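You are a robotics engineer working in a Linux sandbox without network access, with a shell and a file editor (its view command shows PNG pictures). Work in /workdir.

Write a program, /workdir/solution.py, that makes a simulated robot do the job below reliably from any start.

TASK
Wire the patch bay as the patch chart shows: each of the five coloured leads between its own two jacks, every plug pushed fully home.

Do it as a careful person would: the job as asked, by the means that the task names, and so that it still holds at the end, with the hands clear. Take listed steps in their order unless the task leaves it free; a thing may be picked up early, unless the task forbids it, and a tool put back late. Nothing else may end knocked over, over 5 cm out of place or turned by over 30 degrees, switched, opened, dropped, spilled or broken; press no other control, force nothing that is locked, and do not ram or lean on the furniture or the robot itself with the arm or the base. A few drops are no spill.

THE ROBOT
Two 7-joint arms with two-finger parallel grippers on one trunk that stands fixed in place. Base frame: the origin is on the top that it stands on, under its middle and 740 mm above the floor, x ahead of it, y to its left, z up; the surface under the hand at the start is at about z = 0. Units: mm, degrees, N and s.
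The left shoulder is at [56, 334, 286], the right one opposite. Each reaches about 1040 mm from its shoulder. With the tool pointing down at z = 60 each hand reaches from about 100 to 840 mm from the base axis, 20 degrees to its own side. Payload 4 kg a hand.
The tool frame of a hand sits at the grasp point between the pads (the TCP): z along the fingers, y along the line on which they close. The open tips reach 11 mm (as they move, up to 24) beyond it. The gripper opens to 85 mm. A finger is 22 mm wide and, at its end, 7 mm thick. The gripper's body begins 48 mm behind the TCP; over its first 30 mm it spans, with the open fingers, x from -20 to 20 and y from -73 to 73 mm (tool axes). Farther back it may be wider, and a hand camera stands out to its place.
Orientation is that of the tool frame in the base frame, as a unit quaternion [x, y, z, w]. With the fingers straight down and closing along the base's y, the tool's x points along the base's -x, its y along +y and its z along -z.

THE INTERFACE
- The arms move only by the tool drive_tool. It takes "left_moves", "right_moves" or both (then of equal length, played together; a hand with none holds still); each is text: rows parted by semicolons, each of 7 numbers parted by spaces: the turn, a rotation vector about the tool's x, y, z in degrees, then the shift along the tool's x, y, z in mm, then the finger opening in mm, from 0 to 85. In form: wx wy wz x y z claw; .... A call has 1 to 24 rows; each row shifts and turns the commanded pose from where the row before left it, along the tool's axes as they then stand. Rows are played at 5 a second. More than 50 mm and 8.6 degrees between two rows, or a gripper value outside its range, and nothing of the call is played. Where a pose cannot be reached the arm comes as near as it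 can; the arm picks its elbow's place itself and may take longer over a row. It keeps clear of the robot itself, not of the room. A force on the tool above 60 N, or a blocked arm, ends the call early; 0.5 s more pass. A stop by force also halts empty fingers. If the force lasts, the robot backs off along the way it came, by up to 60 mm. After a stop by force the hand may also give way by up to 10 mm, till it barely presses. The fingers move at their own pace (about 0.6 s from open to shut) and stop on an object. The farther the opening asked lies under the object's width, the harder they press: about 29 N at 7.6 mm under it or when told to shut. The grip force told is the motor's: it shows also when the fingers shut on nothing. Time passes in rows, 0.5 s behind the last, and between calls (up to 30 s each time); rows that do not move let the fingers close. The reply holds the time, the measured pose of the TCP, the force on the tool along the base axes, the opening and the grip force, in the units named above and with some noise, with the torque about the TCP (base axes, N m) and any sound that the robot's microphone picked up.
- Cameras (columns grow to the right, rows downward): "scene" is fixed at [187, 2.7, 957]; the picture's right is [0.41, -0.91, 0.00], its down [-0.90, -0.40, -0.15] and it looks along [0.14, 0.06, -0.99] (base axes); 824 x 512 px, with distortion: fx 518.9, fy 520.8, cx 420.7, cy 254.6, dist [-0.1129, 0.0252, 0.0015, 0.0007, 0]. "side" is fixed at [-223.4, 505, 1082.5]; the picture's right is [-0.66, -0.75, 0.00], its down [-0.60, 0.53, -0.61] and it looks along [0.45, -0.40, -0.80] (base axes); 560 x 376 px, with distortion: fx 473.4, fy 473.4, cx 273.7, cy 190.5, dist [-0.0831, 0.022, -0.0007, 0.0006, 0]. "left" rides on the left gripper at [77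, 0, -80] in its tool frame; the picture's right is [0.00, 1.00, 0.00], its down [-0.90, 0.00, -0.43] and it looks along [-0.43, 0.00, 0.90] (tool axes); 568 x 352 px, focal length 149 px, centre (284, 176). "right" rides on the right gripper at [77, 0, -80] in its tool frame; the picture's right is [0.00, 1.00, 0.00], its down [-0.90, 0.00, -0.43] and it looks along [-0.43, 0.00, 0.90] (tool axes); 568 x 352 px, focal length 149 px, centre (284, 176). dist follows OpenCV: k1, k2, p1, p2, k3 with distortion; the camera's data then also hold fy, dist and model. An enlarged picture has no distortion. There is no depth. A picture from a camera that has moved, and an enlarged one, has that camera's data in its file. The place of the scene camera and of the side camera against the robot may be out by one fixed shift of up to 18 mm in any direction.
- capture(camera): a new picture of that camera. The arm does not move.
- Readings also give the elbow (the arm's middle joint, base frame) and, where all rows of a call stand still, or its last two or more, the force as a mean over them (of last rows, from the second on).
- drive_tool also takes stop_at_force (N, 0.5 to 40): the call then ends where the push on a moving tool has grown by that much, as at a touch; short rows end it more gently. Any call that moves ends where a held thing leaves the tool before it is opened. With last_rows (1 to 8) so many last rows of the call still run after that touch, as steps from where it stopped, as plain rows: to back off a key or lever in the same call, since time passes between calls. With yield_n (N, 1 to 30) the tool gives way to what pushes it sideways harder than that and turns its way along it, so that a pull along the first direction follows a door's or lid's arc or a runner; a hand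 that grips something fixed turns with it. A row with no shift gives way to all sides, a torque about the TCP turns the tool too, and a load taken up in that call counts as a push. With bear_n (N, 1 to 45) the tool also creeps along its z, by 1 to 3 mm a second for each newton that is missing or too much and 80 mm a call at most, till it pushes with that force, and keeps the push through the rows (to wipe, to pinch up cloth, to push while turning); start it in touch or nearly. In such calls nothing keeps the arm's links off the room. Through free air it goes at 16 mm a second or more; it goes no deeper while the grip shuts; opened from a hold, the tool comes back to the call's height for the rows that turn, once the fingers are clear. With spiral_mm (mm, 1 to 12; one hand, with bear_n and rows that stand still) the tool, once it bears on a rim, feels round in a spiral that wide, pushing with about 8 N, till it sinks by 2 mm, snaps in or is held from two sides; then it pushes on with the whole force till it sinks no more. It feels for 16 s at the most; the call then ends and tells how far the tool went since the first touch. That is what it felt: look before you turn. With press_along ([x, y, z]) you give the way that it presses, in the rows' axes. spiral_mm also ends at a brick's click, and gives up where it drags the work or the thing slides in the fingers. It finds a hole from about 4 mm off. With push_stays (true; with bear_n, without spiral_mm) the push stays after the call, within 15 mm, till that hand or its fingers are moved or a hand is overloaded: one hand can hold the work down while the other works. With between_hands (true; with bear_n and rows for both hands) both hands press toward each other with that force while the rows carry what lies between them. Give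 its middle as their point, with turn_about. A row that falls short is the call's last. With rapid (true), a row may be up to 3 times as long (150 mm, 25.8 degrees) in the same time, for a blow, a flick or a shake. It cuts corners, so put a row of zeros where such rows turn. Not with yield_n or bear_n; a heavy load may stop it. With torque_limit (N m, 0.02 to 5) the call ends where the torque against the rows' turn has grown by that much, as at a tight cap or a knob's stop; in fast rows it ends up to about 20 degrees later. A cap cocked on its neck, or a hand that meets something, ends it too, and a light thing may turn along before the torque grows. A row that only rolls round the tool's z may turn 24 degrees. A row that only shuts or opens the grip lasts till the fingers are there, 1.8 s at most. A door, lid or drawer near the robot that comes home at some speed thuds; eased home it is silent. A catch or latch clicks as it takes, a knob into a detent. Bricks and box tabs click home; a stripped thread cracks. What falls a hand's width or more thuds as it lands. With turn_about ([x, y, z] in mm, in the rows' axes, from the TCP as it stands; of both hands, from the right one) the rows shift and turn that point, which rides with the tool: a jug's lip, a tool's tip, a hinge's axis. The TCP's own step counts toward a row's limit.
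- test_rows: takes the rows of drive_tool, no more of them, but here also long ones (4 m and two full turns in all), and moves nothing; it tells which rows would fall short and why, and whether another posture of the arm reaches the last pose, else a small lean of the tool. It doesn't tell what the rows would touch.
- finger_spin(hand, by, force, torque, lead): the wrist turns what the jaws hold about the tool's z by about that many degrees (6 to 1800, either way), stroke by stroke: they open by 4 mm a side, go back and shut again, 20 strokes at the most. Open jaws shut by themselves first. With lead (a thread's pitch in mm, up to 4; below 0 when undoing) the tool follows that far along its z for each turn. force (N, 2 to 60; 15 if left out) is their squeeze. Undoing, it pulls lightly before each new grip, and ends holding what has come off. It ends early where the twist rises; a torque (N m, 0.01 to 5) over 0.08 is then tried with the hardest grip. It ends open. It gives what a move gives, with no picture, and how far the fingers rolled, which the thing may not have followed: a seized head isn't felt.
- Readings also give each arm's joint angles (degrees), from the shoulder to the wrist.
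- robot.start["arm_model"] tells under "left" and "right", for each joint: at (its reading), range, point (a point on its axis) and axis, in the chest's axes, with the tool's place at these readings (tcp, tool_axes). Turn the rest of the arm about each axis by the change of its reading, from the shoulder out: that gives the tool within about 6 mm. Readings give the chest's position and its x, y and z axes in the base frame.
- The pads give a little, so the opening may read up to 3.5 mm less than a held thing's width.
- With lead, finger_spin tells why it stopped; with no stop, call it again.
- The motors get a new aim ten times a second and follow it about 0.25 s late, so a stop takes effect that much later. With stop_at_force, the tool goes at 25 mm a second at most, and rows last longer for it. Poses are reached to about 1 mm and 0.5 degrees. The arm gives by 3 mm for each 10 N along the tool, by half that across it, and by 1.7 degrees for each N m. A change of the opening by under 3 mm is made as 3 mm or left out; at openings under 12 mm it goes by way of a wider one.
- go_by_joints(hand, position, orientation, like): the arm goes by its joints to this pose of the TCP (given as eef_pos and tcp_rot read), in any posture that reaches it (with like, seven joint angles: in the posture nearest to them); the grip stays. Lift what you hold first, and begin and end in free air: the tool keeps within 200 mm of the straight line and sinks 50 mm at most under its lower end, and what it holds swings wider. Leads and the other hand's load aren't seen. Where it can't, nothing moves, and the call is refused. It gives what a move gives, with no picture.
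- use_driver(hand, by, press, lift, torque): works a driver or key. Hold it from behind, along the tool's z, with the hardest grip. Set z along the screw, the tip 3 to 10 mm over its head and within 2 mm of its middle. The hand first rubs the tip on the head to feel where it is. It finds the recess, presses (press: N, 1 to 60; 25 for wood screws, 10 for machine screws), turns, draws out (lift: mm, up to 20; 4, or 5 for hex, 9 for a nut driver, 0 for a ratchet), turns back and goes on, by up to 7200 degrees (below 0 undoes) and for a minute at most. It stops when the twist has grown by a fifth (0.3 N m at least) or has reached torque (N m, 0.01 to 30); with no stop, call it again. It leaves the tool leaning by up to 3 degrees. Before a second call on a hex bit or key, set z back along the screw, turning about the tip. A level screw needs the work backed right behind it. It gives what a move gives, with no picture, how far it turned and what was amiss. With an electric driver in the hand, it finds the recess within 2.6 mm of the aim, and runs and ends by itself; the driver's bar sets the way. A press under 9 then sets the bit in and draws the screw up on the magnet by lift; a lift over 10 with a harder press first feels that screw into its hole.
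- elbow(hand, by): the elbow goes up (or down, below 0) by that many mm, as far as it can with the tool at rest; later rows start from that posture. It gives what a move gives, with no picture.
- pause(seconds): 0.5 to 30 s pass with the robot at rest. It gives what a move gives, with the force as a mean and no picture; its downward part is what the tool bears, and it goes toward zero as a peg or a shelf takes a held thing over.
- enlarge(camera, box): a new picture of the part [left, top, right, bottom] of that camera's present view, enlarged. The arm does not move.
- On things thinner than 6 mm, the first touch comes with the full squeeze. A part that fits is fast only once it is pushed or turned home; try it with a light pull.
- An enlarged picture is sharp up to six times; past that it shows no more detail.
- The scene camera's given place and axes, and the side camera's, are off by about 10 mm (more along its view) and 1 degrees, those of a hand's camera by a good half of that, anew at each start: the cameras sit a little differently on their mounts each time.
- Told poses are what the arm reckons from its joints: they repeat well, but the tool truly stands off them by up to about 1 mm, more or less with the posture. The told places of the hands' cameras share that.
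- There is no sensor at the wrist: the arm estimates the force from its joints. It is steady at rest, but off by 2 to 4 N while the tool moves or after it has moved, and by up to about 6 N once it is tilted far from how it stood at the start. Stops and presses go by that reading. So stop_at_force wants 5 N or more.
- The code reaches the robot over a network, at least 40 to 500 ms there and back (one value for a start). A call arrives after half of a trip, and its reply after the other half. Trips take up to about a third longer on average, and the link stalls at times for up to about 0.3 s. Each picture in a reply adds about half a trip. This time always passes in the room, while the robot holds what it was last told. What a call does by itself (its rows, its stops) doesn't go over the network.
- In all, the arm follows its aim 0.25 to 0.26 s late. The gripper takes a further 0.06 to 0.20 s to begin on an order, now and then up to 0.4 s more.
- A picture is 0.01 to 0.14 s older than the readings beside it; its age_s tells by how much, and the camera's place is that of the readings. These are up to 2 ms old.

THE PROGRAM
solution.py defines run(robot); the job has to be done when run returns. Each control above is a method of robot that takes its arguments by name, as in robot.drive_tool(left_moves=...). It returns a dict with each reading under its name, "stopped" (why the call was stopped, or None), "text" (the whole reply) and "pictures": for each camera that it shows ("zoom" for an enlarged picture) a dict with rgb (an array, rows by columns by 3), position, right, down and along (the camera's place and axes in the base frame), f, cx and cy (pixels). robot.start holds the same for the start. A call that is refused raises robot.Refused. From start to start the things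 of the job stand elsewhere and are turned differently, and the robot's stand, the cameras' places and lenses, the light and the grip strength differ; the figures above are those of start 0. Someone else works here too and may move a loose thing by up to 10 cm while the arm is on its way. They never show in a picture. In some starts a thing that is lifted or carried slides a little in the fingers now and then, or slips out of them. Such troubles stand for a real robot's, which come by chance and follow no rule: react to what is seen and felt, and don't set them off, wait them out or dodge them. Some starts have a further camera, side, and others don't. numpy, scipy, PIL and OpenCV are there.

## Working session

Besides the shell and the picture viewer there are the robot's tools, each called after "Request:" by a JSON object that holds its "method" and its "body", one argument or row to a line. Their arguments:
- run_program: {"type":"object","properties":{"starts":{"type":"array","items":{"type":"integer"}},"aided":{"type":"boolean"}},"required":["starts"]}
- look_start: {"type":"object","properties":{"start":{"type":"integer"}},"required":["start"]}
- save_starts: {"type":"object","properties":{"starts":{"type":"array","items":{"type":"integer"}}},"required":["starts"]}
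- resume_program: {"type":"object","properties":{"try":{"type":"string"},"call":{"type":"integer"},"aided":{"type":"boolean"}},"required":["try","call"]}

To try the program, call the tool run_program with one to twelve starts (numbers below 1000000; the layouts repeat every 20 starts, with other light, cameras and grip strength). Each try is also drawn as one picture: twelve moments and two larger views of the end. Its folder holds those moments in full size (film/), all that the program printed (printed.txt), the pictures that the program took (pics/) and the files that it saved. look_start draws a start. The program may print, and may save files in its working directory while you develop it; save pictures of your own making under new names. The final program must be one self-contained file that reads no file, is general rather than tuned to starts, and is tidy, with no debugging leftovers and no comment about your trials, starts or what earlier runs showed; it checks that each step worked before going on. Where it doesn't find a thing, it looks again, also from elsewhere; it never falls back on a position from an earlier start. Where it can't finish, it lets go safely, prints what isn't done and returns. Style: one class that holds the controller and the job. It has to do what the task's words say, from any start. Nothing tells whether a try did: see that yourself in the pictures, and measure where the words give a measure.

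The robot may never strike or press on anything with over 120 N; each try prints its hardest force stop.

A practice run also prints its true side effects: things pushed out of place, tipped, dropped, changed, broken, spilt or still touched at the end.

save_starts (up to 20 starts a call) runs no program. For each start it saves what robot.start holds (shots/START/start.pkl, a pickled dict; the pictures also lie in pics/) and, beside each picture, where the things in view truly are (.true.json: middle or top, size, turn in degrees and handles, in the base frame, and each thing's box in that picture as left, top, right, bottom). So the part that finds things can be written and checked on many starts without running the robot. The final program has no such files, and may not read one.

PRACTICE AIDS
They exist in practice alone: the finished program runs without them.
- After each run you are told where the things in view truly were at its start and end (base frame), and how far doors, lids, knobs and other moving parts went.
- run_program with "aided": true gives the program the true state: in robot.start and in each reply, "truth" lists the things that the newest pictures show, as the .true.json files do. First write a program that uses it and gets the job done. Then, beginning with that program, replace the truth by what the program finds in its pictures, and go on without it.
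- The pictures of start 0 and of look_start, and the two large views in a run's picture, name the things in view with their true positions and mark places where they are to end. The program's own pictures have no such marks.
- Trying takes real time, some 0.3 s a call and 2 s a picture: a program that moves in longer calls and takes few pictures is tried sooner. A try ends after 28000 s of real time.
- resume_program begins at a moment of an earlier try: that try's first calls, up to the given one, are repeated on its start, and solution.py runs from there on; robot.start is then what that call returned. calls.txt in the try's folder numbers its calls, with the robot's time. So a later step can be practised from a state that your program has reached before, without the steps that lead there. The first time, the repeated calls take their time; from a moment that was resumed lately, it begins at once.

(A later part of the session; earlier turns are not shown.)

```bash
cd /workdir; ls; wc -l src/*.py; cat src/a_head.py
```

```text
base.py
bays.pkl
build.sh
ch.py
charts.pkl
col.py
det.pkl
dev.py
ed.py
exp1.py
exp2.py
exp3.py
exp4.py
exp5.py
feas.py
kin.py
mont.py
off1.py
pairs.pkl
pics
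runs
shots
shp.py
solution.py
src
src_onehand
start0
t_c2.py
t_cal.py
t_cal2.py
t_cal3.py
t_col.py
t_d1.py
t_d2.py
t_dbg.py
t_det.py
t_det2.py
t_find.py
t_ft.py
t_h3.py
t_hang.py
t_hold.py
t_hold2.py
t_insp.py
t_jack.py
t_lay.py
t_loop.py
t_pair.py
t_plan.py
t_set.py
t_shape.py
t_sw.py
t_wall.py
t_wall2.py
t_wall3.py
tile.py
tr.py
v
vis1.py
x1.py
x2.py
x3.py
   311 src/a_head.py
   271 src/b_arm.py
    89 src/c_move.py
   278 src/d_see.py
   315 src/e_plugs.py
   209 src/f_plan.py
   413 src/g_job.py
   142 src/z_dev.py
    27 src/z_test1.py
  2055 total
"""Wire a patch bay as its chart shows.

One hand lifts a lead by a plug and the other catches that plug's twin as it
hangs. Both hold them at a slant, stand them upright and push them into their
jacks in turn. The hand cameras find the bay, the chart and the plugs, and every
move is tried on a model of the arms and the desk before it is made.

Lengths are in mm. A "stance" is a pose of the tool as six numbers: x, y, z,
heading (the side that the camera is on), lean (about that heading) and slant
(of the fingers toward that heading), the angles in degrees.
"""
from itertools import combinations, permutations, product

import cv2
import numpy as np
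from scipy.optimize import least_squares, linear_sum_assignment
from scipy.spatial.transform import Rotation

HANDS = ("left", "right")
OWN_SIDE = {"left": 70.0, "right": -70.0}       # the heading in which each arm works most freely
UP = np.array([0.0, 0.0, 1.0])
TOOL_DOWN = np.diag([1.0, -1.0, -1.0])
CAMERA_AT = np.array([77.0, 0.0, -80.0])

# The bay, in its own frame: origin in the middle of its top, y toward the outputs.
BAY_HALF = np.array([137.0, 67.0])
BAY_TOP = 53.0
MAP_STEP = 0.5
JACKS = np.array([[39.0 * (col - 2.5), 24.0 * row, 0.0] for row in (1, -1) for col in range(6)])

# The chart, in its own frame: origin in the middle of its front foot, y toward its back.
CHART_LEAN = np.radians(26.5)
CHART_HALF_WIDTH, CHART_TOP = 210.0, 265.0
WALL_BEHIND, WALL_ASKEW = 163.0, 0.12       # the least room to the wall, and how much of it a mm sideways may cost
CHART_PANEL_AT, CHART_PANEL_HALF = 197.0, np.array([127.0, 68.0])
CHART_DOTS = JACKS[:, :2] * 1.025

# A plug, along its axis from the middle of its barrel.
BARREL_RADIUS, PIN_RADIUS = 7.0, 3.175
BOOT_END, BOOT_MIDDLE, BARREL_HALF, PIN_TIP = -28.0, -22.5, 18.0, 48.0
PIN_LENGTH = PIN_TIP - BARREL_HALF
HANG = np.array([64.0, 0.0, 293.0])         # from a hanging plug to the tool that holds its twin upright
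HANG_PER_TILT = np.array([-0.2, 0.0, 0.62])  # what each degree of that twin's tilt adds to it


def plug_outline():
    """Points of a plug's outline: along its axis, across, off toward its rim, weight and slope of each.

    Rows of the first kind lie on its sides, the others on the far half or the near half of a rim.
    """
    profile = [*((t, BARREL_RADIUS, 1.0, 0.0) for t in np.linspace(-16, 16, 9)),
               *((t, PIN_RADIUS, 0.8, 0.0) for t in (21, 25, 29, 33, 37, 41, 43, 45)),
               *((t, 3.3 + 0.16 * (t + 26), 0.5, 0.16) for t in (-26, -23.5, -21)),
               (46.7, 2.75, 1.5, -0.9), (47.4, 2.1, 1.5, -1.1)]
    sides = [(t, s * r, 0.0, weight, s * slope) for s in (-1, 1) for t, r, weight, slope in profile]
    outer, near = ([(t, s * u, np.sqrt(r * r - u * u), weight, 0.0) for s in (-1, 1) for t, r, u, weight in rims] for rims in (
        ((18, 7, 4.3, 1), (18, 7, 5.6, 1), (-18, 6.6, 5.4, 1), (48, 1.5, 0.3, 1.5), (48, 1.5, 0.9, 1.5)),
        ((18, 7, 0.8, 1), (18, 7, 2.3, 1), (-18, 4.6, 0.8, 1), (-18, 4.6, 2.6, 1), (-28, 3, 0.5, 1.5), (-28, 3, 1.5, 1.5))))
    return np.array(sides + outer + near), np.repeat([0, 1, 2], [len(sides), len(outer), len(near)])


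OUTLINE, OUTLINE_KIND = plug_outline()

# Colours as log(R/G) and log(B/G), counted from those of the bay's grey top.
HUES = {"green": (-0.66, -0.52), "blue": (-0.38, 0.58), "white": (0.01, -0.04),
        "red": (0.95, -0.1), "yellow": (0.2, -1.1)}

PAD_HALF, PAD_END = 11.0, 23.5
AHEAD = 5.0         # how far the middle of a held barrel is ahead of the pads' contact
GAP = 23.0          # finger opening round a plug
WIDE_GAP = 40.0     # finger opening round a hanging plug
SAFE_Z = 260.0      # tool height for travel, over the cords of the finished leads
WAIT_AWAY = 150.0   # how far from the jack of its twin a held plug waits its turn
TETHER = 300.0      # how far a hand that holds a plug may be from that plug's twin
HOVER = 82.0        # a held pin's height over the bay while it is lined up

# Angles between the fingers and a plug, each with a cost; from 90 on it has to be caught anew for its jack.
GRASP_ANGLES = ((45.0, 0.0), (55.0, 0.4), (35.0, 0.8), (66.0, 1.5), (90.0, 5.0), (110.0, 5.5), (135.0, 6.0))
CATCH_ANGLES, CATCH_DEPTH = ((45.0, 0.0), (35.0, 0.6), (55.0, 0.8)), 9.0
# The tries at a jack: where the pin feels for its mouth, toward the camera and sideways, and from
# which side, counted from the bay's nearer edge, it first sweeps cords away.
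TRIES = (([(0, 0), (-3, 0), (3, 0)], None), ([(0, 0), (-5.5, 0), (0, 3), (0, -3), (5.5, 0)], 0),
         ([(0, 0), (-3, 0), (3, 0)], 60), ([(0, 0), (-3, 2.5), (-3, -2.5), (3, 2.5), (3, -2.5)], -60),
         ([(0, 0), (-3, 0), (3, 0)], 180))


def mirrored(balls, axis):
    balls = np.array(balls, float)
    other = balls.copy()
    other[:, axis] *= -1
    return np.vstack([balls, other])


# The hand as balls (x, y, z, radius) in the tool frame, the fingers' ends first.
HAND_BALLS = np.vstack([
    mirrored(mirrored([[6.5, 14.5, 19, 4.5], [6, 15.5, 9, 6], [6, 16.5, -3, 7], [6, 17.5, -14, 7]], 0), 1),
    mirrored(mirrored([[6, 30.5, -24, 9], [11, 18, -26, 10], [6, 43, -42, 11], [6, 55, -64, 13],
                       [10, 16, -48, 12], [6, 40, -76, 13]], 0), 1),
    mirrored([[-43, 8, -86, 16], [-43, 8, -112, 16], [60, 28, -135, 29]], 1),
    [[79, 0, -94, 26], [52, 0, -112, 18], [55, 0, -150, 30], [0, 0, -105, 43], [0, 0, -140, 45],
     [0, 0, -180, 45], [0, 0, -220, 48], [0, 0, -265, 56], [0, 0, -310, 58]]])
FINGER_BALLS = 16
ARM_RADII = np.array([60.0, 78.0, 62.0, 54.0, 60.0])    # upper arm, elbow, forearm twice and wrist


def other_than(hand):
    return HANDS[hand == "left"]


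def unit(v):
    return v / np.linalg.norm(v, axis=-1, keepdims=True)


def level(heading):
    """The level unit vector of a heading."""
    angle = np.radians(heading)
    return np.stack([np.cos(angle), np.sin(angle), np.zeros_like(angle)], -1)


def heading_of(v):
    return np.degrees(np.arctan2(v[..., 1], v[..., 0]))


def wrap(angle):
    return (angle + 180.0) % 360.0 - 180.0


def turned(heading):
    """The axes, as columns, of a level frame with this heading."""
    x = level(np.asarray(heading, float))
    return np.stack([x, np.cross(UP, x), np.broadcast_to(UP, x.shape)], -1)


def axes_of(stance):
    angles = np.asarray(stance, float)[..., 3:] * [1, 1, -1]
    matrix = Rotation.from_euler("ZXY", angles.reshape(-1, 3), degrees=True).as_matrix()
    return matrix.reshape(angles.shape + (3,)) @ TOOL_DOWN


def stance_of(place, axes):
    turn = axes @ TOOL_DOWN
    angles = [np.arctan2(-turn[..., 0, 1], turn[..., 1, 1]), np.arcsin(np.clip(turn[..., 2, 1], -1, 1)),
              np.arctan2(turn[..., 2, 0], turn[..., 2, 2])]
    return np.concatenate([place, np.degrees(np.stack(angles, -1))], -1)


def stance_with(point, place, heading, slant, lean=0.0):
    """The stance that puts a point of the tool frame at a place."""
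    stance = np.r_[0.0, 0.0, 0.0, heading, lean, slant]
    stance[:3] = place - axes_of(stance) @ point
    return stance


def shifted(stance, shift):
    return stance + np.r_[shift, 0.0, 0.0, 0.0]


def raised(stance, height):
    return shifted(stance, UP * max(height - stance[2], 0.0))


def backed(stance, far):
    """A stance drawn back as nearly upward as the plane of the pads allows."""
    closing = axes_of(stance)[:, 1]
    return shifted(stance, far * unit(UP - closing[2] * closing))


def drawn_back(stance, far):
    """A stance drawn back along the fingers."""
    return shifted(stance, -far * axes_of(stance)[:, 2])


def side_steps(stance, sweep):
    """Two stances for a pair of pictures, to the left and right of one."""
    return [shifted(stance, axes_of(stance)[:, 1] * sweep * side) for side in (-0.5, 0.5)]


def in_rows(stances, step=45.0, turn=7.5):
    """Cuts the straight ways between stances into steps that fit a row each."""
    rows = [stances[0]]
    for a, b in zip(stances, stances[1:]):
        count = max(np.linalg.norm(b[:3] - a[:3]) / step, np.linalg.norm(b[3:] - a[3:]) / turn)
        if count > 1e-6:
            rows.extend(np.linspace(a, b, int(np.ceil(count)) + 1)[1:])
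    return np.array(rows)


def to_segment(points, a, b):
    along = np.clip((points - a) @ (b - a) / ((b - a) @ (b - a)), 0.0, 1.0)
    return np.linalg.norm(points - a - along[..., None] * (b - a), axis=-1)


def project(picture, points):
    ray = points - picture["position"]
    depth = np.maximum(ray @ picture["along"], 1.0)
    x, y = ray @ picture["right"] / depth, ray @ picture["down"] / depth
    if "dist" in picture:
        r2 = np.minimum(x * x + y * y, 1.5)
        gain = 1 + picture["dist"][0] * r2 + picture["dist"][1] * r2 * r2
        x, y = x * gain, y * gain
    return np.stack([picture["cx"] + picture["f"] * x,
                     picture["cy"] + picture.get("fy", picture["f"]) * y], -1)


def ray_of(picture, pixel):
    x, y = (np.asarray(pixel) - [picture["cx"], picture["cy"]]).T / picture["f"]
    return unit(picture["along"] + np.multiply.outer(x, picture["right"]) + np.multiply.outer(y, picture["down"]))


def sample(picture, image, points, how=cv2.INTER_LINEAR):
    """An image's values where the points lie in it; 0 outside it."""
    pixels = project(picture, points).astype(np.float32)
    values = cv2.remap(image, pixels.reshape(-1, *pixels.shape[-2:]), None, how)
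    return values.reshape(points.shape[:-1] + image.shape[2:])


def grid(half, step):
    """Points of the plane z = 0 round its origin, as rows by columns by 3."""
    x, y = np.meshgrid(*(np.arange(-round(h / step), round(h / step) + 1) * step for h in half))
    return np.stack([x, y, np.zeros_like(x)], -1)


def log_grey(picture):
    return np.log(picture["rgb"].astype(np.float32).mean(2) + 8)


def log_hue(rgb, cast=(0.0, 0.0)):
    """log(R/G) and log(B/G) less a camera's cast, and the log of the brightest channel."""
    log = np.log(rgb.astype(np.float32) + 8)
    return log[..., 0] - log[..., 1] - cast[0], log[..., 2] - log[..., 1] - cast[1], log.max(-1)


def hold_way(hold):
    """The way that the pin points in the tool frame.

    A hold is the barrel's place there, the pin's angle from the fingers and its skew toward one pad.
    """
    angle, skew = np.radians(hold[..., 3]), np.radians(hold[..., 4])
    return np.stack([np.sin(angle) * np.cos(skew), np.sin(skew), np.cos(angle) * np.cos(skew)], -1)


def held_point(hold, along=0.0):
    """A point of a held plug's axis in the tool frame."""
    return hold[..., :3] + along * hold_way(hold)


def hold_for(angle, depth=6.0):
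    """The hold with the plug at this angle and its axis this deep in the pads."""
    way = hold_way(np.array([0.0, 0.0, 0.0, angle, 0.0]))
    down = np.array([-way[2], 0.0, way[0]])
    line = (abs(down[0]) * PAD_HALF + down[2] * PAD_END - depth) * down + np.outer(np.arange(-40, 40, 0.1), way)
    on_pad = line[(np.abs(line[:, 0]) <= PAD_HALF) & (line[:, 2] <= PAD_END)]
    return np.r_[on_pad.mean(0) + AHEAD * way, angle, 0.0]


def firm(hold):
    """Whether a hold has the pin pointing well ahead and enough of the barrel between the pads to push it."""
    barrel = held_point(hold, np.arange(-BARREL_HALF, BARREL_HALF)[:, None])
    between = (np.abs(barrel[:, 0]) <= PAD_HALF) & (barrel[:, 2] <= PAD_END)
    lowest = np.max(np.array([[PAD_HALF, 0, PAD_END], [-PAD_HALF, 0, PAD_END]]) @ hold_way(hold))
    return 20 < hold[3] < 76 and between.sum() >= 4 and held_point(hold, BARREL_HALF) @ hold_way(hold) > lowest + 4


def fine_detail(grey, blur):
    """What is left of a top view without its shading and glare; 0 where it shows nothing."""
    seen = cv2.erode((grey > 0).astype(np.float32), np.ones((5, 5)))
    smooth = cv2.GaussianBlur(grey * seen, (0, 0), blur) / (cv2.GaussianBlur(seen, (0, 0), blur) + 1e-6)
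    return np.tanh((grey - smooth) / 0.25) * seen


def pin_way(plugs):
    """The way that the pin points, for plugs given as x, y, z, heading and rise."""
    rise = np.radians(plugs[..., 4:5])
    return level(plugs[..., 3]) * np.cos(rise) + UP * np.sin(rise)


def plug_points(plugs, along):
    """Points of the plugs' axes, this far from the middle of the barrel toward the pin."""
    return plugs[..., None, :3] + pin_way(plugs)[..., None, :] * np.array(along, float)[:, None]


def ramp(x, low, high):
    return np.clip((x - low) / (high - low), 0.0, 1.0)


class PatchBayJob:
    """The controller and the job."""

    def __init__(self, robot):
        self.robot = robot
        self.readings = robot.start
        self.random = np.random.default_rng(0)
        chest, axes = np.array(robot.start["chest position"]), np.array(robot.start["chest axes"])
        self.models = {hand: self.arm_model(robot.start["arm_model"][hand], chest, axes) for hand in HANDS}
        self.openings = dict.fromkeys(HANDS, 85.0)
        self.parked = set()
        self.heard = set()      # "snap" and "pop": a plug went home, or left it
        self.active = None      # the hand at work
        self.casts = {}         # hand: its camera's colour cast
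        self.print_map = None   # the fine detail of the bay's top
        self.mounts = {}        # hand: how its camera truly sits against its told place
        self.bay = None         # x, y, heading
        self.chart = None       # x, y, heading
        self.wiring = {}        # colour: its two jacks
        self.seated = {}        # jack: colour
        self.proud = {}         # jack: how far the plug in it is from home
        self.desk = []          # points known to lie on the desk
        self.anchor = None      # where the twin of the active hand's plug is held or seated
        self.setbacks = []      # stances in which a grasp or an insertion failed
        self.loose = {colour: [] for colour in HUES}         # colour: its loose plugs as last seen
```

```bash
cd /workdir; cat src/b_arm.py src/c_move.py
```

```text
    # ------------------------------------------------------------ arm model

    @staticmethod
    def arm_model(told, chest, axes):
        spins = unit(np.array(told["axis"]) @ axes)
        return {"at": np.radians(told["at"]), "range": np.radians(told["range"]),
                "points": chest + np.array(told["point"]) @ axes, "spins": spins,
                "skews": np.array([np.cross(np.eye(3), spin) for spin in spins]),
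                "tcp": chest + np.array(told["tcp"]) @ axes,
                "axes": Rotation.from_matrix((np.array(told["tool_axes"]) @ axes).T).as_matrix()}

    def forward(self, hand, joints):
        """Tool place and axes, joint places and joint axes for a batch of postures."""
        model = self.models[hand]
        turn, shift = np.tile(np.eye(3), (len(joints), 1, 1)), np.zeros((len(joints), 3))
        points, spins = [], []
        for angle, point, spin, skew in zip((joints - model["at"]).T, model["points"], model["spins"], model["skews"]):
            points.append(turn @ point + shift)
            spins.append(turn @ spin)
            angle = angle[:, None, None]
            turn = turn @ (np.eye(3) + np.sin(angle) * skew + (1 - np.cos(angle)) * (skew @ skew))
            shift = points[-1] - turn @ point
        return turn @ model["tcp"] + shift, turn @ model["axes"], np.stack(points, 1), np.stack(spins, 1)

    def step_toward(self, hand, joints, stances):
        """One least-squares step of a batch of postures, as the arm takes it, and how far off they were."""
        place, axes, points, spins = self.forward(hand, joints)
        twist = Rotation.from_matrix(axes_of(stances) @ axes.transpose(0, 2, 1)).as_rotvec()
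        error = np.hstack([(stances[:, :3] - place) / 1000, twist])
        motion = np.concatenate([np.cross(spins, place[:, None] - points) / 1000, spins], 2)
        low, high = self.models[hand]["range"].T
        free = np.ones(joints.shape)
        for _ in range(2):
            weighted = motion * free[..., None]
            system = motion.transpose(0, 2, 1) @ weighted + 1e-4 * np.eye(6)
            change = np.clip((weighted @ np.linalg.solve(system, error[..., None]))[..., 0], -0.5, 0.5)
            free[(joints + change < low) | (joints + change > high)] = 1e-4
        return np.clip(joints + change, low, high), np.linalg.norm(error * [1000, 1000, 1000, 200, 200, 200], axis=1)

    def posture(self, hand):
        return np.radians(self.readings[hand + "_joint angles"])

    def tool(self, hand):
        axes = Rotation.from_quat(self.readings[hand + "_tcp_rot"]).as_matrix()
        return np.array(self.readings[hand + "_eef_pos"], float), axes

    def stance(self, hand, near=0.0):
        """The hand's stance, with its heading within half a turn of the one given."""
        stance = stance_of(*self.tool(hand))
        stance[3] = near + wrap(stance[3] - near)
        return stance

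    # ------------------------------------------------------------ clearances

    def on_bay(self, points):
        return np.r_[self.bay[:2], BAY_TOP] + points @ turned(self.bay[2]).T

    def in_bay(self, points):
        return (points - np.r_[self.bay[:2], BAY_TOP]) @ turned(self.bay[2])

    def room_distance(self, points):
        """How far points are from the bay, its plugs, the chart and the wall behind the chart."""
        local = self.in_bay(points)
        out = np.concatenate([np.abs(local[..., :2]) - BAY_HALF, local[..., 2:]], -1)
        distance = np.linalg.norm(np.maximum(out, 0), axis=-1) + np.minimum(out.max(-1), 0)
        over = np.maximum(local[..., 2] - (BARREL_HALF - BOOT_END), 0) ** 2
        for jack in self.seated:
            aside = (local[..., 0] - JACKS[jack, 0]) ** 2 + (local[..., 1] - JACKS[jack, 1]) ** 2
            distance = np.minimum(distance, np.sqrt(aside + over) - BARREL_RADIUS)
        return np.minimum(distance, self.chart_distance(points) - 8)

    def chart_distance(self, points):
        """How far points are from the chart and from the wall behind it."""
        x, y, z = np.moveaxis((points - np.r_[self.chart[:2], 0]) @ turned(self.chart[2]), -1, 0)
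        ahead = z * np.sin(CHART_LEAN) - y * np.cos(CHART_LEAN)
        chart = np.maximum(np.maximum(np.abs(x) - CHART_HALF_WIDTH, z - CHART_TOP), ahead)
        wall = WALL_BEHIND - WALL_ASKEW * np.maximum(np.abs(x) - CHART_HALF_WIDTH, 0) - y
        return np.minimum(chart, wall)

    def body_distance(self, hand, points):
        """How far points are from the mast, the arms' feet and the other arm, unless that is yet to be parked."""
        other = other_than(hand)
        rods = [([-100, 0, 80], [45, 0, 80], 42), ([0, 0, 0], [0, 0, 60], 48), ([0, 0, 100], [-200, 0, 950], 30)]
        for model in self.models.values():
            rods.append((model["points"][1] * [1, 1, 0], model["points"][1], 55))
        if other != self.active:
            tool, _, joints, _ = self.forward(other, self.posture(other)[None])
            chain = [*joints[0, [1, 3, 5]], tool[0]]
            rods += [(a, b, 75) for a, b in zip(chain, chain[1:])]
        return np.min([to_segment(points, np.array(a, float), np.array(b, float)) - r for a, b, r in rods], 0)

    def hand_clearance(self, hand, places, axes):
        """The least room round the hand in each pose, or slack of its lead; the fingers' ends may touch the desk."""
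        points = places[..., None, :] + HAND_BALLS[:, :3] @ np.swapaxes(axes, -1, -2)
        distance = self.room_distance(points)
        rest = points[..., FINGER_BALLS:, :]
        distance[..., FINGER_BALLS:] = np.min(
            [distance[..., FINGER_BALLS:], rest[..., 2], self.body_distance(hand, rest)], 0)
        room = (distance - HAND_BALLS[:, 3]).min(-1)
        if self.anchor is None or not self.holds_plug(hand):
            return room
        return np.minimum(room, TETHER - np.linalg.norm(places - self.anchor, axis=-1))

    def loops(self):
        """For each finished lead, the ends of a line round which its cord is apt to be."""
        return [self.on_bay(JACKS[jacks] + 95 * UP) for jacks in self.wiring.values() if set(jacks) <= set(self.seated)]

    def loop_cost(self, stances):
        """How deep the hand's body is among the cords of the finished leads, in each stance."""
        points = stances[:, None, :3] + HAND_BALLS[-12:, :3] @ axes_of(stances).transpose(0, 2, 1)
        aparts = [(to_segment(points, *loop) - HAND_BALLS[-12:, 3]).min(1) for loop in self.loops()]
        return sum((0.8 * ramp(apart, 70, -30) for apart in aparts), np.zeros(len(stances)))

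    def setback_cost(self, stances):
        """How often something has failed near each stance, counting double where the hand was turned alike."""
        cost = np.zeros(len(stances))
        for failed in self.setbacks:
            alike = np.linalg.norm(wrap(stances[:, 3:] - failed[3:]), axis=1) < 25
            cost += ramp(np.linalg.norm(stances[:, :3] - failed[:3], axis=1), 45, 30) * (1 + alike)
        return cost

    def arm_clearance(self, hand, joints):
        """The least room round the elbow and forearm in each posture."""
        points = self.forward(hand, joints)[2]
        points = np.stack([(points[:, 1] + 2 * points[:, 3]) / 3, points[:, 3],
                           (points[:, 3] + points[:, 4]) / 2, points[:, 4], points[:, 5]], 1)
        distance = np.min([self.room_distance(points), self.body_distance(hand, points), points[..., 2]], 0)
        return (distance - ARM_RADII).min(1)

    # ------------------------------------------------------------ planning

    def strain_of(self, hand, joints, room):
        """How near each posture is to the joints' limits, to a stretched arm and to the things round it."""
        low, high = self.models[hand]["range"].T
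        slack = np.degrees(np.minimum(joints - low, high - joints))
        return (ramp(slack.min(1), 12, 0) + 2 * ramp(slack[:, [3, 5]].min(1), 8, 0) + 2 * ramp(room, 20, 0)
                + ramp(np.degrees(joints[:, 3]), 40, 15))

    def follow(self, hand, joints, routes):
        """Plays routes on the model from these postures: each one's strain, inf where it fails, and last posture."""
        length = max(map(len, routes))
        routes = np.array([np.vstack([route, np.tile(route[-1], (length - len(route), 1))]) for route in routes])
        joints, strain = joints.copy(), np.zeros(len(routes))
        tightest = min(self.arm_clearance(hand, self.posture(hand)[None])[0] - 3, 0)
        for row in range(length):
            live = np.flatnonzero(np.isfinite(strain))
            if not len(live):
                break
            now = joints[live]
            for _ in range(3):
                now, error = self.step_toward(hand, now, routes[live, row])
            room = self.arm_clearance(hand, now)
            jump = np.degrees(np.abs(now - joints[live]).max(1))
            cost = self.strain_of(hand, now, room) + ramp(jump, 14, 30)
            cost[(error > 1.5) | (room < tightest) | (jump > 30)] = np.inf
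            joints[live], strain[live] = now, np.maximum(strain[live], cost)
        return strain, joints

    def postures_for(self, hand, stances):
        """For each stance, elbow-up postures with the elbow swung differently; NaN where there is none."""
        foot = self.models[hand]["points"][1]
        wrists = stances[:, :3] - 310 * axes_of(stances)[..., 2] - foot
        spin = self.models[hand]["spins"][0, 2]
        found = []
        for swing in (0, -35, 35, -70, 70):
            joints = np.tile(np.radians([0.0, 30, swing, 95, 0, 60, 0]), (len(stances), 1))
            place, _, points, _ = self.forward(hand, joints[:1])
            joints[:, 0] = np.radians(wrap(spin * (heading_of(wrists) - heading_of(points[0, 5] - foot))))
            place, axes, _, spins = self.forward(hand, joints)
            want = axes_of(stances)[..., 0]
            joints[:, 6] = np.clip(np.arctan2(np.sum(np.cross(axes[..., 0], want) * spins[:, 6], 1),
                                              np.sum(axes[..., 0] * want, 1)), -3.0, 3.0)
            for _ in range(14):
                joints, error = self.step_toward(hand, joints, stances)
            joints[error > 0.5] = np.nan
            found.append(joints)
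        return np.stack(found, 1)

    def swing_is_clear(self, hand, start, end):
        """Whether the arm stays clear, and near the straight line, while its joints go from start to end.

        A hand that holds a lead has to keep pointing down, or the cord would fall over it.
        """
        joints = np.linspace(start, end, 25)
        places, axes, _, _ = self.forward(hand, joints)
        return (places[:, 2].min() > min(places[0, 2], places[-1, 2]) - 25
                and to_segment(places, places[0], places[-1] + 0.01).max() < 180
                and (axes[:, 2, 2].max() < -0.3 or not self.holds_plug(hand))
                and self.hand_clearance(hand, places, axes).min() > 0 and self.arm_clearance(hand, joints).min() > 0)

    def reachable(self, hand, choices, stance_in=lambda choice: choice["stance"]):
        """The choices whose stance the arm can take with room for its hand and elbow, each with the strain of it."""
        if not choices:
            return []
        stances, places = np.unique([stance_in(choice) for choice in choices], axis=0, return_inverse=True)
        postures = self.postures_for(hand, stances).reshape(-1, 7)
        room = self.arm_clearance(hand, np.nan_to_num(postures))
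        strains = np.where((room > 0) & np.isfinite(postures[:, 0]), self.strain_of(hand, postures, room), np.inf)
        strains = strains.reshape(len(stances), -1).min(1)
        strains[self.hand_clearance(hand, stances[:, :3], axes_of(stances)) < 0] = np.inf
        return [dict(choice, strain=strain) for choice, strain in zip(choices, strains[places.ravel()]) if strain < np.inf]

    def choose(self, options):
        """The cheapest option that its arm can play, with its "lead_in" and "swing" filled in; or None.

        An option has a hand, a cost and a route of stances. The hand rises, comes over the route's
        beginning, either in a straight line or by a swing of its joints, and sinks to it. Stances
        for "later" have to be within reach from the route's end once the other arm has made room.
        """
        options = sorted(options, key=lambda option: option["cost"])
        for first in range(0, min(len(options), 200), 40):
            ranked = [plan for hand in HANDS for plan in self.ways_into(
                hand, [option for option in options[first:first + 40] if option["hand"] == hand])]
            for plan in sorted(ranked, key=lambda plan: plan["cost"]):
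                hand = plan["hand"]
                if plan["swing"] is None or self.swing_is_clear(hand, self.risen_posture(hand), plan["swing"]):
                    return plan
        return None

    def playable(self, hand, options):
        """The cheapest option whose route the hand can play from where it is; or None."""
        options = sorted(options, key=lambda option: option["cost"])
        for first in range(0, min(len(options), 200), 40):
            clear = [option for option in options[first:first + 40] if self.route_clearance(hand, option["route"]) >= 0]
            if clear:
                routes = [in_rows([self.stance(hand, option["route"][0][3]), *option["route"]]) for option in clear]
                costs, _ = self.follow(hand, np.tile(self.posture(hand), (len(clear), 1)), routes)
                if np.isfinite(costs).any():
                    return clear[np.argmin(costs + [option["cost"] for option in clear])]
        return None

    def ways_into(self, hand, options):
        """A plan for each way in which the arm can come to an option's route and play it."""
        options = [option for option in options if self.route_clearance(hand, option["route"]) >= 0]
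        if not options:
            return []
        here, posture = self.stance(hand), self.posture(hand)
        tightest = min(self.route_clearance(hand, [here]) - 3, 0)
        tops = np.array([raised(option["route"][0], SAFE_Z) for option in options])
        trials = []
        for option, top, postures in zip(options, tops, self.postures_for(hand, tops)):
            for laps in (-360, 0, 360):
                start = np.r_[here[:3], top[3] + wrap(here[3] - top[3]) + laps, here[4:]]
                lead_in = [start, raised(start, SAFE_Z), top]
                if abs(start[3] - top[3]) < 300 and self.route_clearance(hand, lead_in) >= tightest:
                    trials.append((dict(option, lead_in=lead_in, swing=None), posture, len(in_rows(lead_in)) / 50))
            trials += [(dict(option, lead_in=[top], swing=joints), joints, 0.4 + np.abs(joints - posture).max() / 4)
                       for joints in postures if np.isfinite(joints).all()]
        if not trials:
            return []
        strains, ends = self.follow(hand, np.array([joints for _, joints, _ in trials]),
                                    [in_rows([*plan["lead_in"], *plan["route"]]) for plan, _, _ in trials])
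        if "later" in options[0]:
            active, self.active = self.active, other_than(hand)
            strains += self.follow(hand, ends, [in_rows([plan["route"][-1], *plan["later"]]) for plan, _, _ in trials])[0]
            self.active = active
        return [dict(plan, cost=plan["cost"] + effort + strain)
                for (plan, _, effort), strain in zip(trials, strains) if np.isfinite(strain)]

    def risen_posture(self, hand):
        joints = self.posture(hand)[None]
        here = self.stance(hand)
        for stance in in_rows([here, raised(here, SAFE_Z)]):
            for _ in range(2):
                joints, _ = self.step_toward(hand, joints, stance[None])
        return joints[0]

    def route_clearance(self, hand, route):
        rows = in_rows(route)
        return self.hand_clearance(hand, rows[:, :3], axes_of(rows)).min()

    # ------------------------------------------------------------ motion

    def ask(self, control, **arguments):
        """Calls one of the robot's controls and notes what its microphone picked up."""
        reply = getattr(self.robot, control)(**arguments)
        self.heard.update(sound for sound in ("snap", "pop") if sound in reply["text"])
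        return reply

    def row_texts(self, hand, stances, step=45.0, turn=7.5):
        """The rows that take the hand from where it is through the stances."""
        rows = in_rows([self.stance(hand, stances[0][3]), *stances], step, turn)
        axes = axes_of(rows)
        back = axes[:-1].transpose(0, 2, 1)
        turns = Rotation.from_matrix(back @ axes[1:]).as_rotvec(degrees=True) if len(rows) > 1 else []
        shifts = (back @ np.diff(rows[:, :3], axis=0)[..., None])[..., 0]
        return [" ".join(f"{x:.3f}" for x in (*w, *s, self.openings[hand])) for w, s in zip(turns, shifts)]

    def drive(self, hand, rows, **guard):
        """Plays rows; False if the robot stopped them early."""
        for first in range(0, len(rows), 24):
            self.readings = self.ask("drive_tool", **{hand + "_moves": ";".join(rows[first:first + 24])}, **guard)
            if self.readings["stopped"]:
                return False
        return True

    def move(self, hand, stances, step=45.0, turn=7.5, **guard):
        """Goes through the stances; False if the hand did not arrive."""
        if not self.drive(hand, self.row_texts(hand, stances, step, turn), **guard):
            return False
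        miss = self.stance(hand, stances[-1][3]) - stances[-1]
        return np.linalg.norm(miss[:3]) < 5 and np.linalg.norm(miss[3:]) < 3

    def play(self, hand, routes, costs, **how):
        """Goes along the cheapest of these routes that the arm can play; False if it can't, or did not arrive."""
        way = self.playable(hand, [{"route": route, "cost": cost} for route, cost in zip(routes, costs)])
        return bool(way) and self.move(hand, way["route"], **how)

    def set_fingers(self, hand, opening):
        self.openings[hand] = opening
        self.drive(hand, [f"0 0 0 0 0 0 {opening}"] * 2)

    def swing(self, hand, posture):
        """Takes the arm to a posture by its joints, in legs short enough for it to find its way; whether it did."""
        joints = np.linspace(self.posture(hand), posture, 25)
        places, axes, _, _ = self.forward(hand, joints)
        turn = Rotation.from_matrix(axes[1:] @ axes[:-1].transpose(0, 2, 1)).magnitude().sum()
        for k in np.linspace(0, 24, 2 + int(np.degrees(turn) / 130)).astype(int)[1:]:
            try:
                self.readings = self.ask("go_by_joints", hand=hand, position=places[k].tolist(),
                                         orientation=Rotation.from_matrix(axes[k]).as_quat().tolist(),
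                                         like=np.degrees(joints[k]).tolist())
            except self.robot.Refused:
                return False
            if self.readings["stopped"]:
                return False
        return True

    def begin(self, plan):
        """Brings the hand to the first stance of a chosen plan; whether it arrived."""
        hand = plan["hand"]
        self.parked.discard(hand)
        if plan["swing"] is not None:
            self.move(hand, [raised(self.stance(hand), SAFE_Z)])
            if not self.swing(hand, plan["swing"]):
                return False
        return self.move(hand, [*plan["lead_in"], plan["route"][0]])

    def park(self, hand):
        """Draws a hand up beside its own shoulder, on the side away from the other arm."""
        if hand in self.parked:
            return
        side = 1 if hand == "left" else -1
        foot = self.models[hand]["points"][1] * [1, 1, 0]
        heading = self.stance(hand)[3]
        options = []
        for bearing in side * np.arange(-60.0, 91.0, 15.0):
            for turn in (0, -60, 60, -120, 120, 180):
                stance = np.r_[foot + 260 * level(bearing) + 400 * UP, heading + turn, 0, 0]
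                if self.route_clearance(hand, [stance]) > 40:
                    options.append({"hand": hand, "route": [stance], "cost": abs(bearing - 75 * side) / 20})
        plan = self.choose(options)
        if plan and self.begin(plan):
            self.parked.add(hand)

    def take_turn(self, hand):
        """Clears the other arm out of this one's way."""
        self.active = other_than(hand)
        self.park(self.active)
        self.active = hand
```

```bash
cd /workdir; cat src/f_plan.py
```

```text
    # ------------------------------------------------------------ grasps

    @staticmethod
    def grasp_stance(plug, hold, roll=0.0):
        """The stances that take plugs in a hold, rolled about the plug's axis from right above it."""
        way, held = pin_way(plug), hold_way(hold)
        across, roll = np.cross(UP, level(plug[..., 3])), np.radians(roll)[..., None]
        down = np.cos(roll) * np.cross(across, way) + np.sin(roll) * across
        held_down = unit(np.array([-held[2], 0, held[0]]))
        axes = (np.stack([np.broadcast_to(way, down.shape), down, np.cross(way, down)], -1)
                @ np.array([held, held_down, np.cross(held, held_down)]))
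        return stance_of(plug[..., :3] - axes @ held_point(hold), axes)

    def grasps(self, hand, plug, angle, margin=2.0):
        """The grasps of a plug at an angle that have room, each as deep as the things round it allow."""
        tips = np.array([[x, y, PAD_END] for x in (-PAD_HALF, PAD_HALF) for y in (-GAP / 2 - 7, GAP / 2 + 7)])
        others = [other for plugs in self.loose.values() for other in plugs if np.linalg.norm(other[:3] - plug[:3]) > 10]
        rolls, found = np.arange(-180.0, 180.0, 6.0), {}
        for depth in np.arange(3.0, 8.1, 0.5):
            hold = hold_for(angle, depth)
            stances = self.grasp_stance(plug, hold, rolls)
            axes = axes_of(stances)
            corners = stances[:, None, :3] + tips @ axes.transpose(0, 2, 1)
            fits = np.flatnonzero(np.all(corners[..., 2] > self.floor_under(corners) + 0.7, 1)
                                  & (axes[:, 2, 2] < -0.3) & (np.abs(stances[:, 4]) < 45))
            rooms = self.hand_clearance(hand, stances[fits, :3], axes[fits])
            balls = stances[fits, None, :3] + HAND_BALLS[:, :3] @ axes[fits].transpose(0, 2, 1)
            crowds = np.full(len(fits), 20.0)
            for other in others:
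                apart = to_segment(balls, *plug_points(other, (BOOT_END, PIN_TIP - 5))) - HAND_BALLS[:, 3]
                crowds = np.minimum(crowds, apart.min(1) - BARREL_RADIUS)
            costs = (1.5 * ramp(rooms, 8, 0) + 2 * ramp(crowds, 3, -5) + max(6 - depth, 0) / 2 - depth / 50
                     + np.abs(stances[fits, 4]) / 30 + self.loop_cost(stances[fits]) + 2.5 * self.setback_cost(stances[fits]))
            for k, room, crowd, cost in zip(fits, rooms, crowds, costs):
                if room > margin and crowd > -4 and (k not in found or cost < found[k]["cost"]):
                    found[k] = {"stance": stances[k], "hold": hold, "roll": rolls[k], "cost": cost}
        return sorted(found.values(), key=lambda grasp: grasp["cost"])

    def best_grasps(self, hand, plug, angle, count):
        """A few reachable grasps that differ plainly in their roll, each with the route down to it."""
        kept = []
        for grasp in self.reachable(hand, self.grasps(hand, plug, angle)):
            if len(kept) < count and all(abs(wrap(grasp["roll"] - other["roll"])) > 20 for other in kept):
                route = self.approach(hand, grasp["stance"])
                kept += [dict(grasp, route=route)] if route else []
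        return kept

    def approach(self, hand, stance):
        """The stances from the two for a last look at a plug down to its grasp; None if there is no room."""
        for rise in (0.0, 30.0, 60.0):
            looks = side_steps(shifted(drawn_back(stance, 95 + rise), rise * UP), 50.0)
            route = [*looks, backed(stance, 40 + rise), stance]
            if self.route_clearance(hand, looks) > 8 and self.route_clearance(hand, route) >= 0:
                return route
        return None

    def picks(self, hand, plugs):
        """Options that take one of these plugs from where it rests."""
        return [{"hand": hand, "plug": plug, "grasp": grasp, "cost": cost + grasp["cost"],
                 "route": [*grasp["route"], shifted(grasp["stance"], 120 * UP)]}
                for plug, (angle, cost) in product(plugs, GRASP_ANGLES) for grasp in self.best_grasps(hand, plug, angle, 4)]

    @staticmethod
    def catch_route(stance, far):
        """The stances from the two for a look at a hanging plug, from so far, to the one that takes it."""
        return [*side_steps(drawn_back(stance, far), 80.0), drawn_back(stance, 50), stance]

    def catch_ways(self, plug, planned):
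        """Options that take a hanging plug much as in a planned stance; the pads right what they meet askew."""
        options = []
        for turn, (angle, _), most in product((0, -20, 20, -40, 40), CATCH_ANGLES, (8, 20, 45)):
            x, y, z = pin_way(plug) @ turned(planned[3] + turn)
            slant, lean = np.degrees([np.arcsin(x), np.arctan2(y, -z)])
            hold, taken = hold_for(angle, CATCH_DEPTH), np.clip(lean, -most, most)
            stance = stance_with(held_point(hold), plug[:3], planned[3] + turn, slant - angle, taken)
            cost = abs(angle + planned[5]) / 5 + abs(turn) / 30 + abs(taken) / 40 + ((lean - taken) / 18) ** 2
            if abs(lean - taken) < 25 and abs(lean) > most - 25:
                options.append({"route": self.catch_route(stance, 100), "hold": hold, "cost": cost})
        return options

    # ------------------------------------------------------------ ways for a held plug

    def insertions(self, hand, jack, hold, margin=0.0):
        """The ways to stand a held plug in a jack that leave the hand room: its stance at home, and a cost."""
        tip, home = held_point(hold, PIN_TIP), self.on_bay(JACKS[jack]) - UP * PIN_LENGTH
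        headings = np.arange(0.0, 360.0, 15.0)
        stances = np.array([stance_with(tip, home, self.bay[2] + heading, -hold[3], hold[4]) for heading in headings])
        rooms = self.hand_clearance(hand, stances[:, :3], axes_of(stances))
        costs = (2 * ramp(rooms, 7, 0) + 3 * ramp(np.abs(wrap(stances[:, 3] - OWN_SIDE[hand])), 45, 150)
                 + self.loop_cost(stances) + self.setback_cost(stances))
        for other in self.seated:
            x, y, _ = np.moveaxis((JACKS[other] - JACKS[jack]) @ turned(headings), -1, 0)
            costs += 3 * ramp(np.abs(y), 26, 14) * ramp(x, 85, 45) * (x > 0)      # over the cord of a neighbour
        costs += 4 * any(to_segment(self.on_bay(JACKS[jack]), *plug_points(other, (BOOT_END, PIN_TIP))) < 18
                         for plugs in self.loose.values() for other in plugs)
        return [{"jack": jack, "hold": hold, "stance": stance, "cost": cost}
                for stance, cost, room in zip(stances, costs, rooms) if room >= margin]

    def homes(self, hand, colour, hold, margin=0.0, extra=0.0):
        """The insertions of a held plug in its lead's jacks that the arm can reach, with their cost as the second."""
        ways = []
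        for jack, twin in (self.wiring[colour], self.wiring[colour][::-1]):
            self.seated[twin] = colour
            costs = {way["stance"][3]: way["cost"] for way in self.insertions(hand, jack, hold, margin)}
            del self.seated[twin]
            ways += [dict(way, beside_twin=costs.get(way["stance"][3], np.inf))
                     for way in self.insertions(hand, jack, hold, margin)]
        return [dict(way, **{price: way[price] + way["strain"] + extra for price in ("cost", "beside_twin")})
                for way in self.reachable(hand, ways)]

    def catch_homes(self, hand, colour):
        """The same for a plug that is yet to be caught, at the usual angle or a steeper one."""
        return [way for angle, cost in CATCH_ANGLES[:2]
                for way in self.homes(hand, colour, hold_for(angle, CATCH_DEPTH), 2.0, cost)]

    @staticmethod
    def over(home):
        """The stance in which a plug is held right over the jack that it is home in at this one."""
        return shifted(home, UP * (PIN_LENGTH + HOVER))

    @staticmethod
    def windings(stance, heading):
        """A stance once for each sensible way of turning to it from a heading."""
        turns = [turn for turn in wrap(stance[3] - heading) + np.array([-360, 0, 360]) if abs(turn) < 240]
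        return [np.r_[stance[:3], heading + turn, stance[4:]] for turn in turns]

    @staticmethod
    def hanger(spot, heading, slant, hold):
        """The stance in which a held plug's twin hangs at a spot."""
        return np.r_[spot + turned(heading) @ (HANG + HANG_PER_TILT * (slant + hold[3])), heading, 0.0, slant]

    def onward(self, stance, home):
        """The stances that take a held plug from one to over its jack, keeping its height, and then home."""
        return [raised(self.over(home), stance[2]), home]

    def pairings(self, first, homes):
        """Ways for one hand to seat its plug while the other, leaning away on its own side, waits with the twin.

        Each has for both hands a stance to begin from and an insertion.
        """
        second, side, found = other_than(first), 1 if first == "right" else -1, []
        for way, heading in product(homes[first], side * np.arange(15.0, 181.0, 27.5)):
            home, apart = way["stance"], level(heading) - level(way["stance"][3])
            rest = [(then["beside_twin"] + abs(wrap(then["stance"][3] - heading)) / 90, then)
                    for then in homes[second] if then["jack"] != way["jack"] and then["beside_twin"] < np.inf]
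            if rest and np.linalg.norm(apart) > 1.5 and side * apart[1] > 0.5:
                cost, then = min(rest, key=lambda pair: pair[0])
                spot, hold = self.on_bay(JACKS[way["jack"]]) * [1, 1, 0] + WAIT_AWAY * level(heading), then["hold"]
                last = np.r_[then["stance"][:3], heading + wrap(then["stance"][3] - heading), then["stance"][4:]]
                found += [{"first": first, "ways": {first: way, second: dict(then, stance=last)},
                           "begins": {first: raised(self.over(home), height + 20),
                                      second: stance_with(held_point(hold), spot + height * UP, heading, -min(hold[3], 45))},
                           "cost": way["cost"] + cost + (2 - side * apart[1]) / 2} for height in (165.0, 205.0, 245.0)]
        return found

    def showings(self, hand, colour, hold):
        """Options that hold a lead up so that the other hand can catch its free plug and each can go to its jack.

        If this hand's hold doesn't do for a jack, it has to let go and catch its plug anew.
        """
        other, options = other_than(hand), []
        anew = [dict(way, cost=way["cost"] + 5, beside_twin=np.inf, anew=True) for way in self.catch_homes(hand, colour)]
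        homes = {hand: anew + (self.homes(hand, colour, hold) if firm(hold) else []), other: self.catch_homes(other, colour)}
        for pair in self.pairings(hand, homes) + self.pairings(other, homes):
            begin, stance = pair["begins"][hand], pair["begins"][other]
            spot = stance[:3] + axes_of(stance) @ held_point(pair["ways"][other]["hold"])
            tips = [each[:3] - 65 * UP for each in (begin, stance)]
            cost = (pair["cost"] + (pair["first"] == other) + 2 * self.setback_cost(stance[None])[0]
                    + sum(ramp(to_segment(tips[1], *loop), 70, 20) + ramp(to_segment(tips[0], *loop), 70, 20) / 2
                          for loop in self.loops()))
            onward = [] if "anew" in pair["ways"][hand] else self.onward(begin, pair["ways"][hand]["stance"])
            options += [dict(pair, hand=hand, spot=spot, stance=stance, cost=cost + extra,
                             route=[self.hanger(spot, begin[3], slant, hold), begin, *onward])
                        for slant, extra in ((-45.0, 0.0), (-10.0, 0.3))]
        options = sorted(options, key=lambda option: option["cost"])[:2000]
        for who, stance_in in ((hand, lambda option: option["route"][0]), (hand, lambda option: option["route"][1]),
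                               (other, lambda option: option["stance"])):
            options = [dict(option, cost=option["cost"] + option["strain"] / 2)
                       for option in self.reachable(who, options, stance_in)]
        return options

    def catches(self, hand, colour, showing):
        """Options that look at the plug which the other hand lets hang, take it and can go on to its jack."""
        planned, meant, options = showing["stance"][3], showing["ways"][hand], []
        price = "cost" if hand == showing["first"] else "beside_twin"
        homes = [way for way in self.homes(hand, colour, meant["hold"], 2.0)
                 if way["jack"] == meant["jack"] and way[price] < meant[price] + 1.5]
        for turn in (0, -20, 20, -40, 40):
            stance = stance_with(held_point(meant["hold"]), showing["spot"], planned + turn, -meant["hold"][3])
            cost = abs(turn) / 20 + self.setback_cost(stance[None])[0]
            options += [{"hand": hand, "route": self.catch_route(stance, 150), "later": self.onward(stance, home),
                         "cost": cost + way[price] + abs(home[3] - stance[3]) / 60}
                        for way in homes for home in self.windings(way["stance"], planned)]
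        return options

    def wiring_order(self):
        """The order of the leads in which those before leave the hands the most room for each."""
        costs = {}
        for done in (done for count in range(len(self.wiring)) for done in combinations(self.wiring, count)):
            self.seated = {jack: colour for colour in done for jack in self.wiring[colour]}
            for colour in set(self.wiring) - set(done):
                homes = {hand: self.catch_homes(hand, colour) for hand in HANDS}
                pairs = self.pairings("left", homes) + self.pairings("right", homes)
                costs[colour, frozenset(done)] = min((pair["cost"] for pair in pairs), default=20.0) ** 1.5
        self.seated = {}
        self.last_costs = costs
        return min(permutations(self.wiring),
                   key=lambda order: sum(costs[colour, frozenset(order[:k])] for k, colour in enumerate(order)))
```

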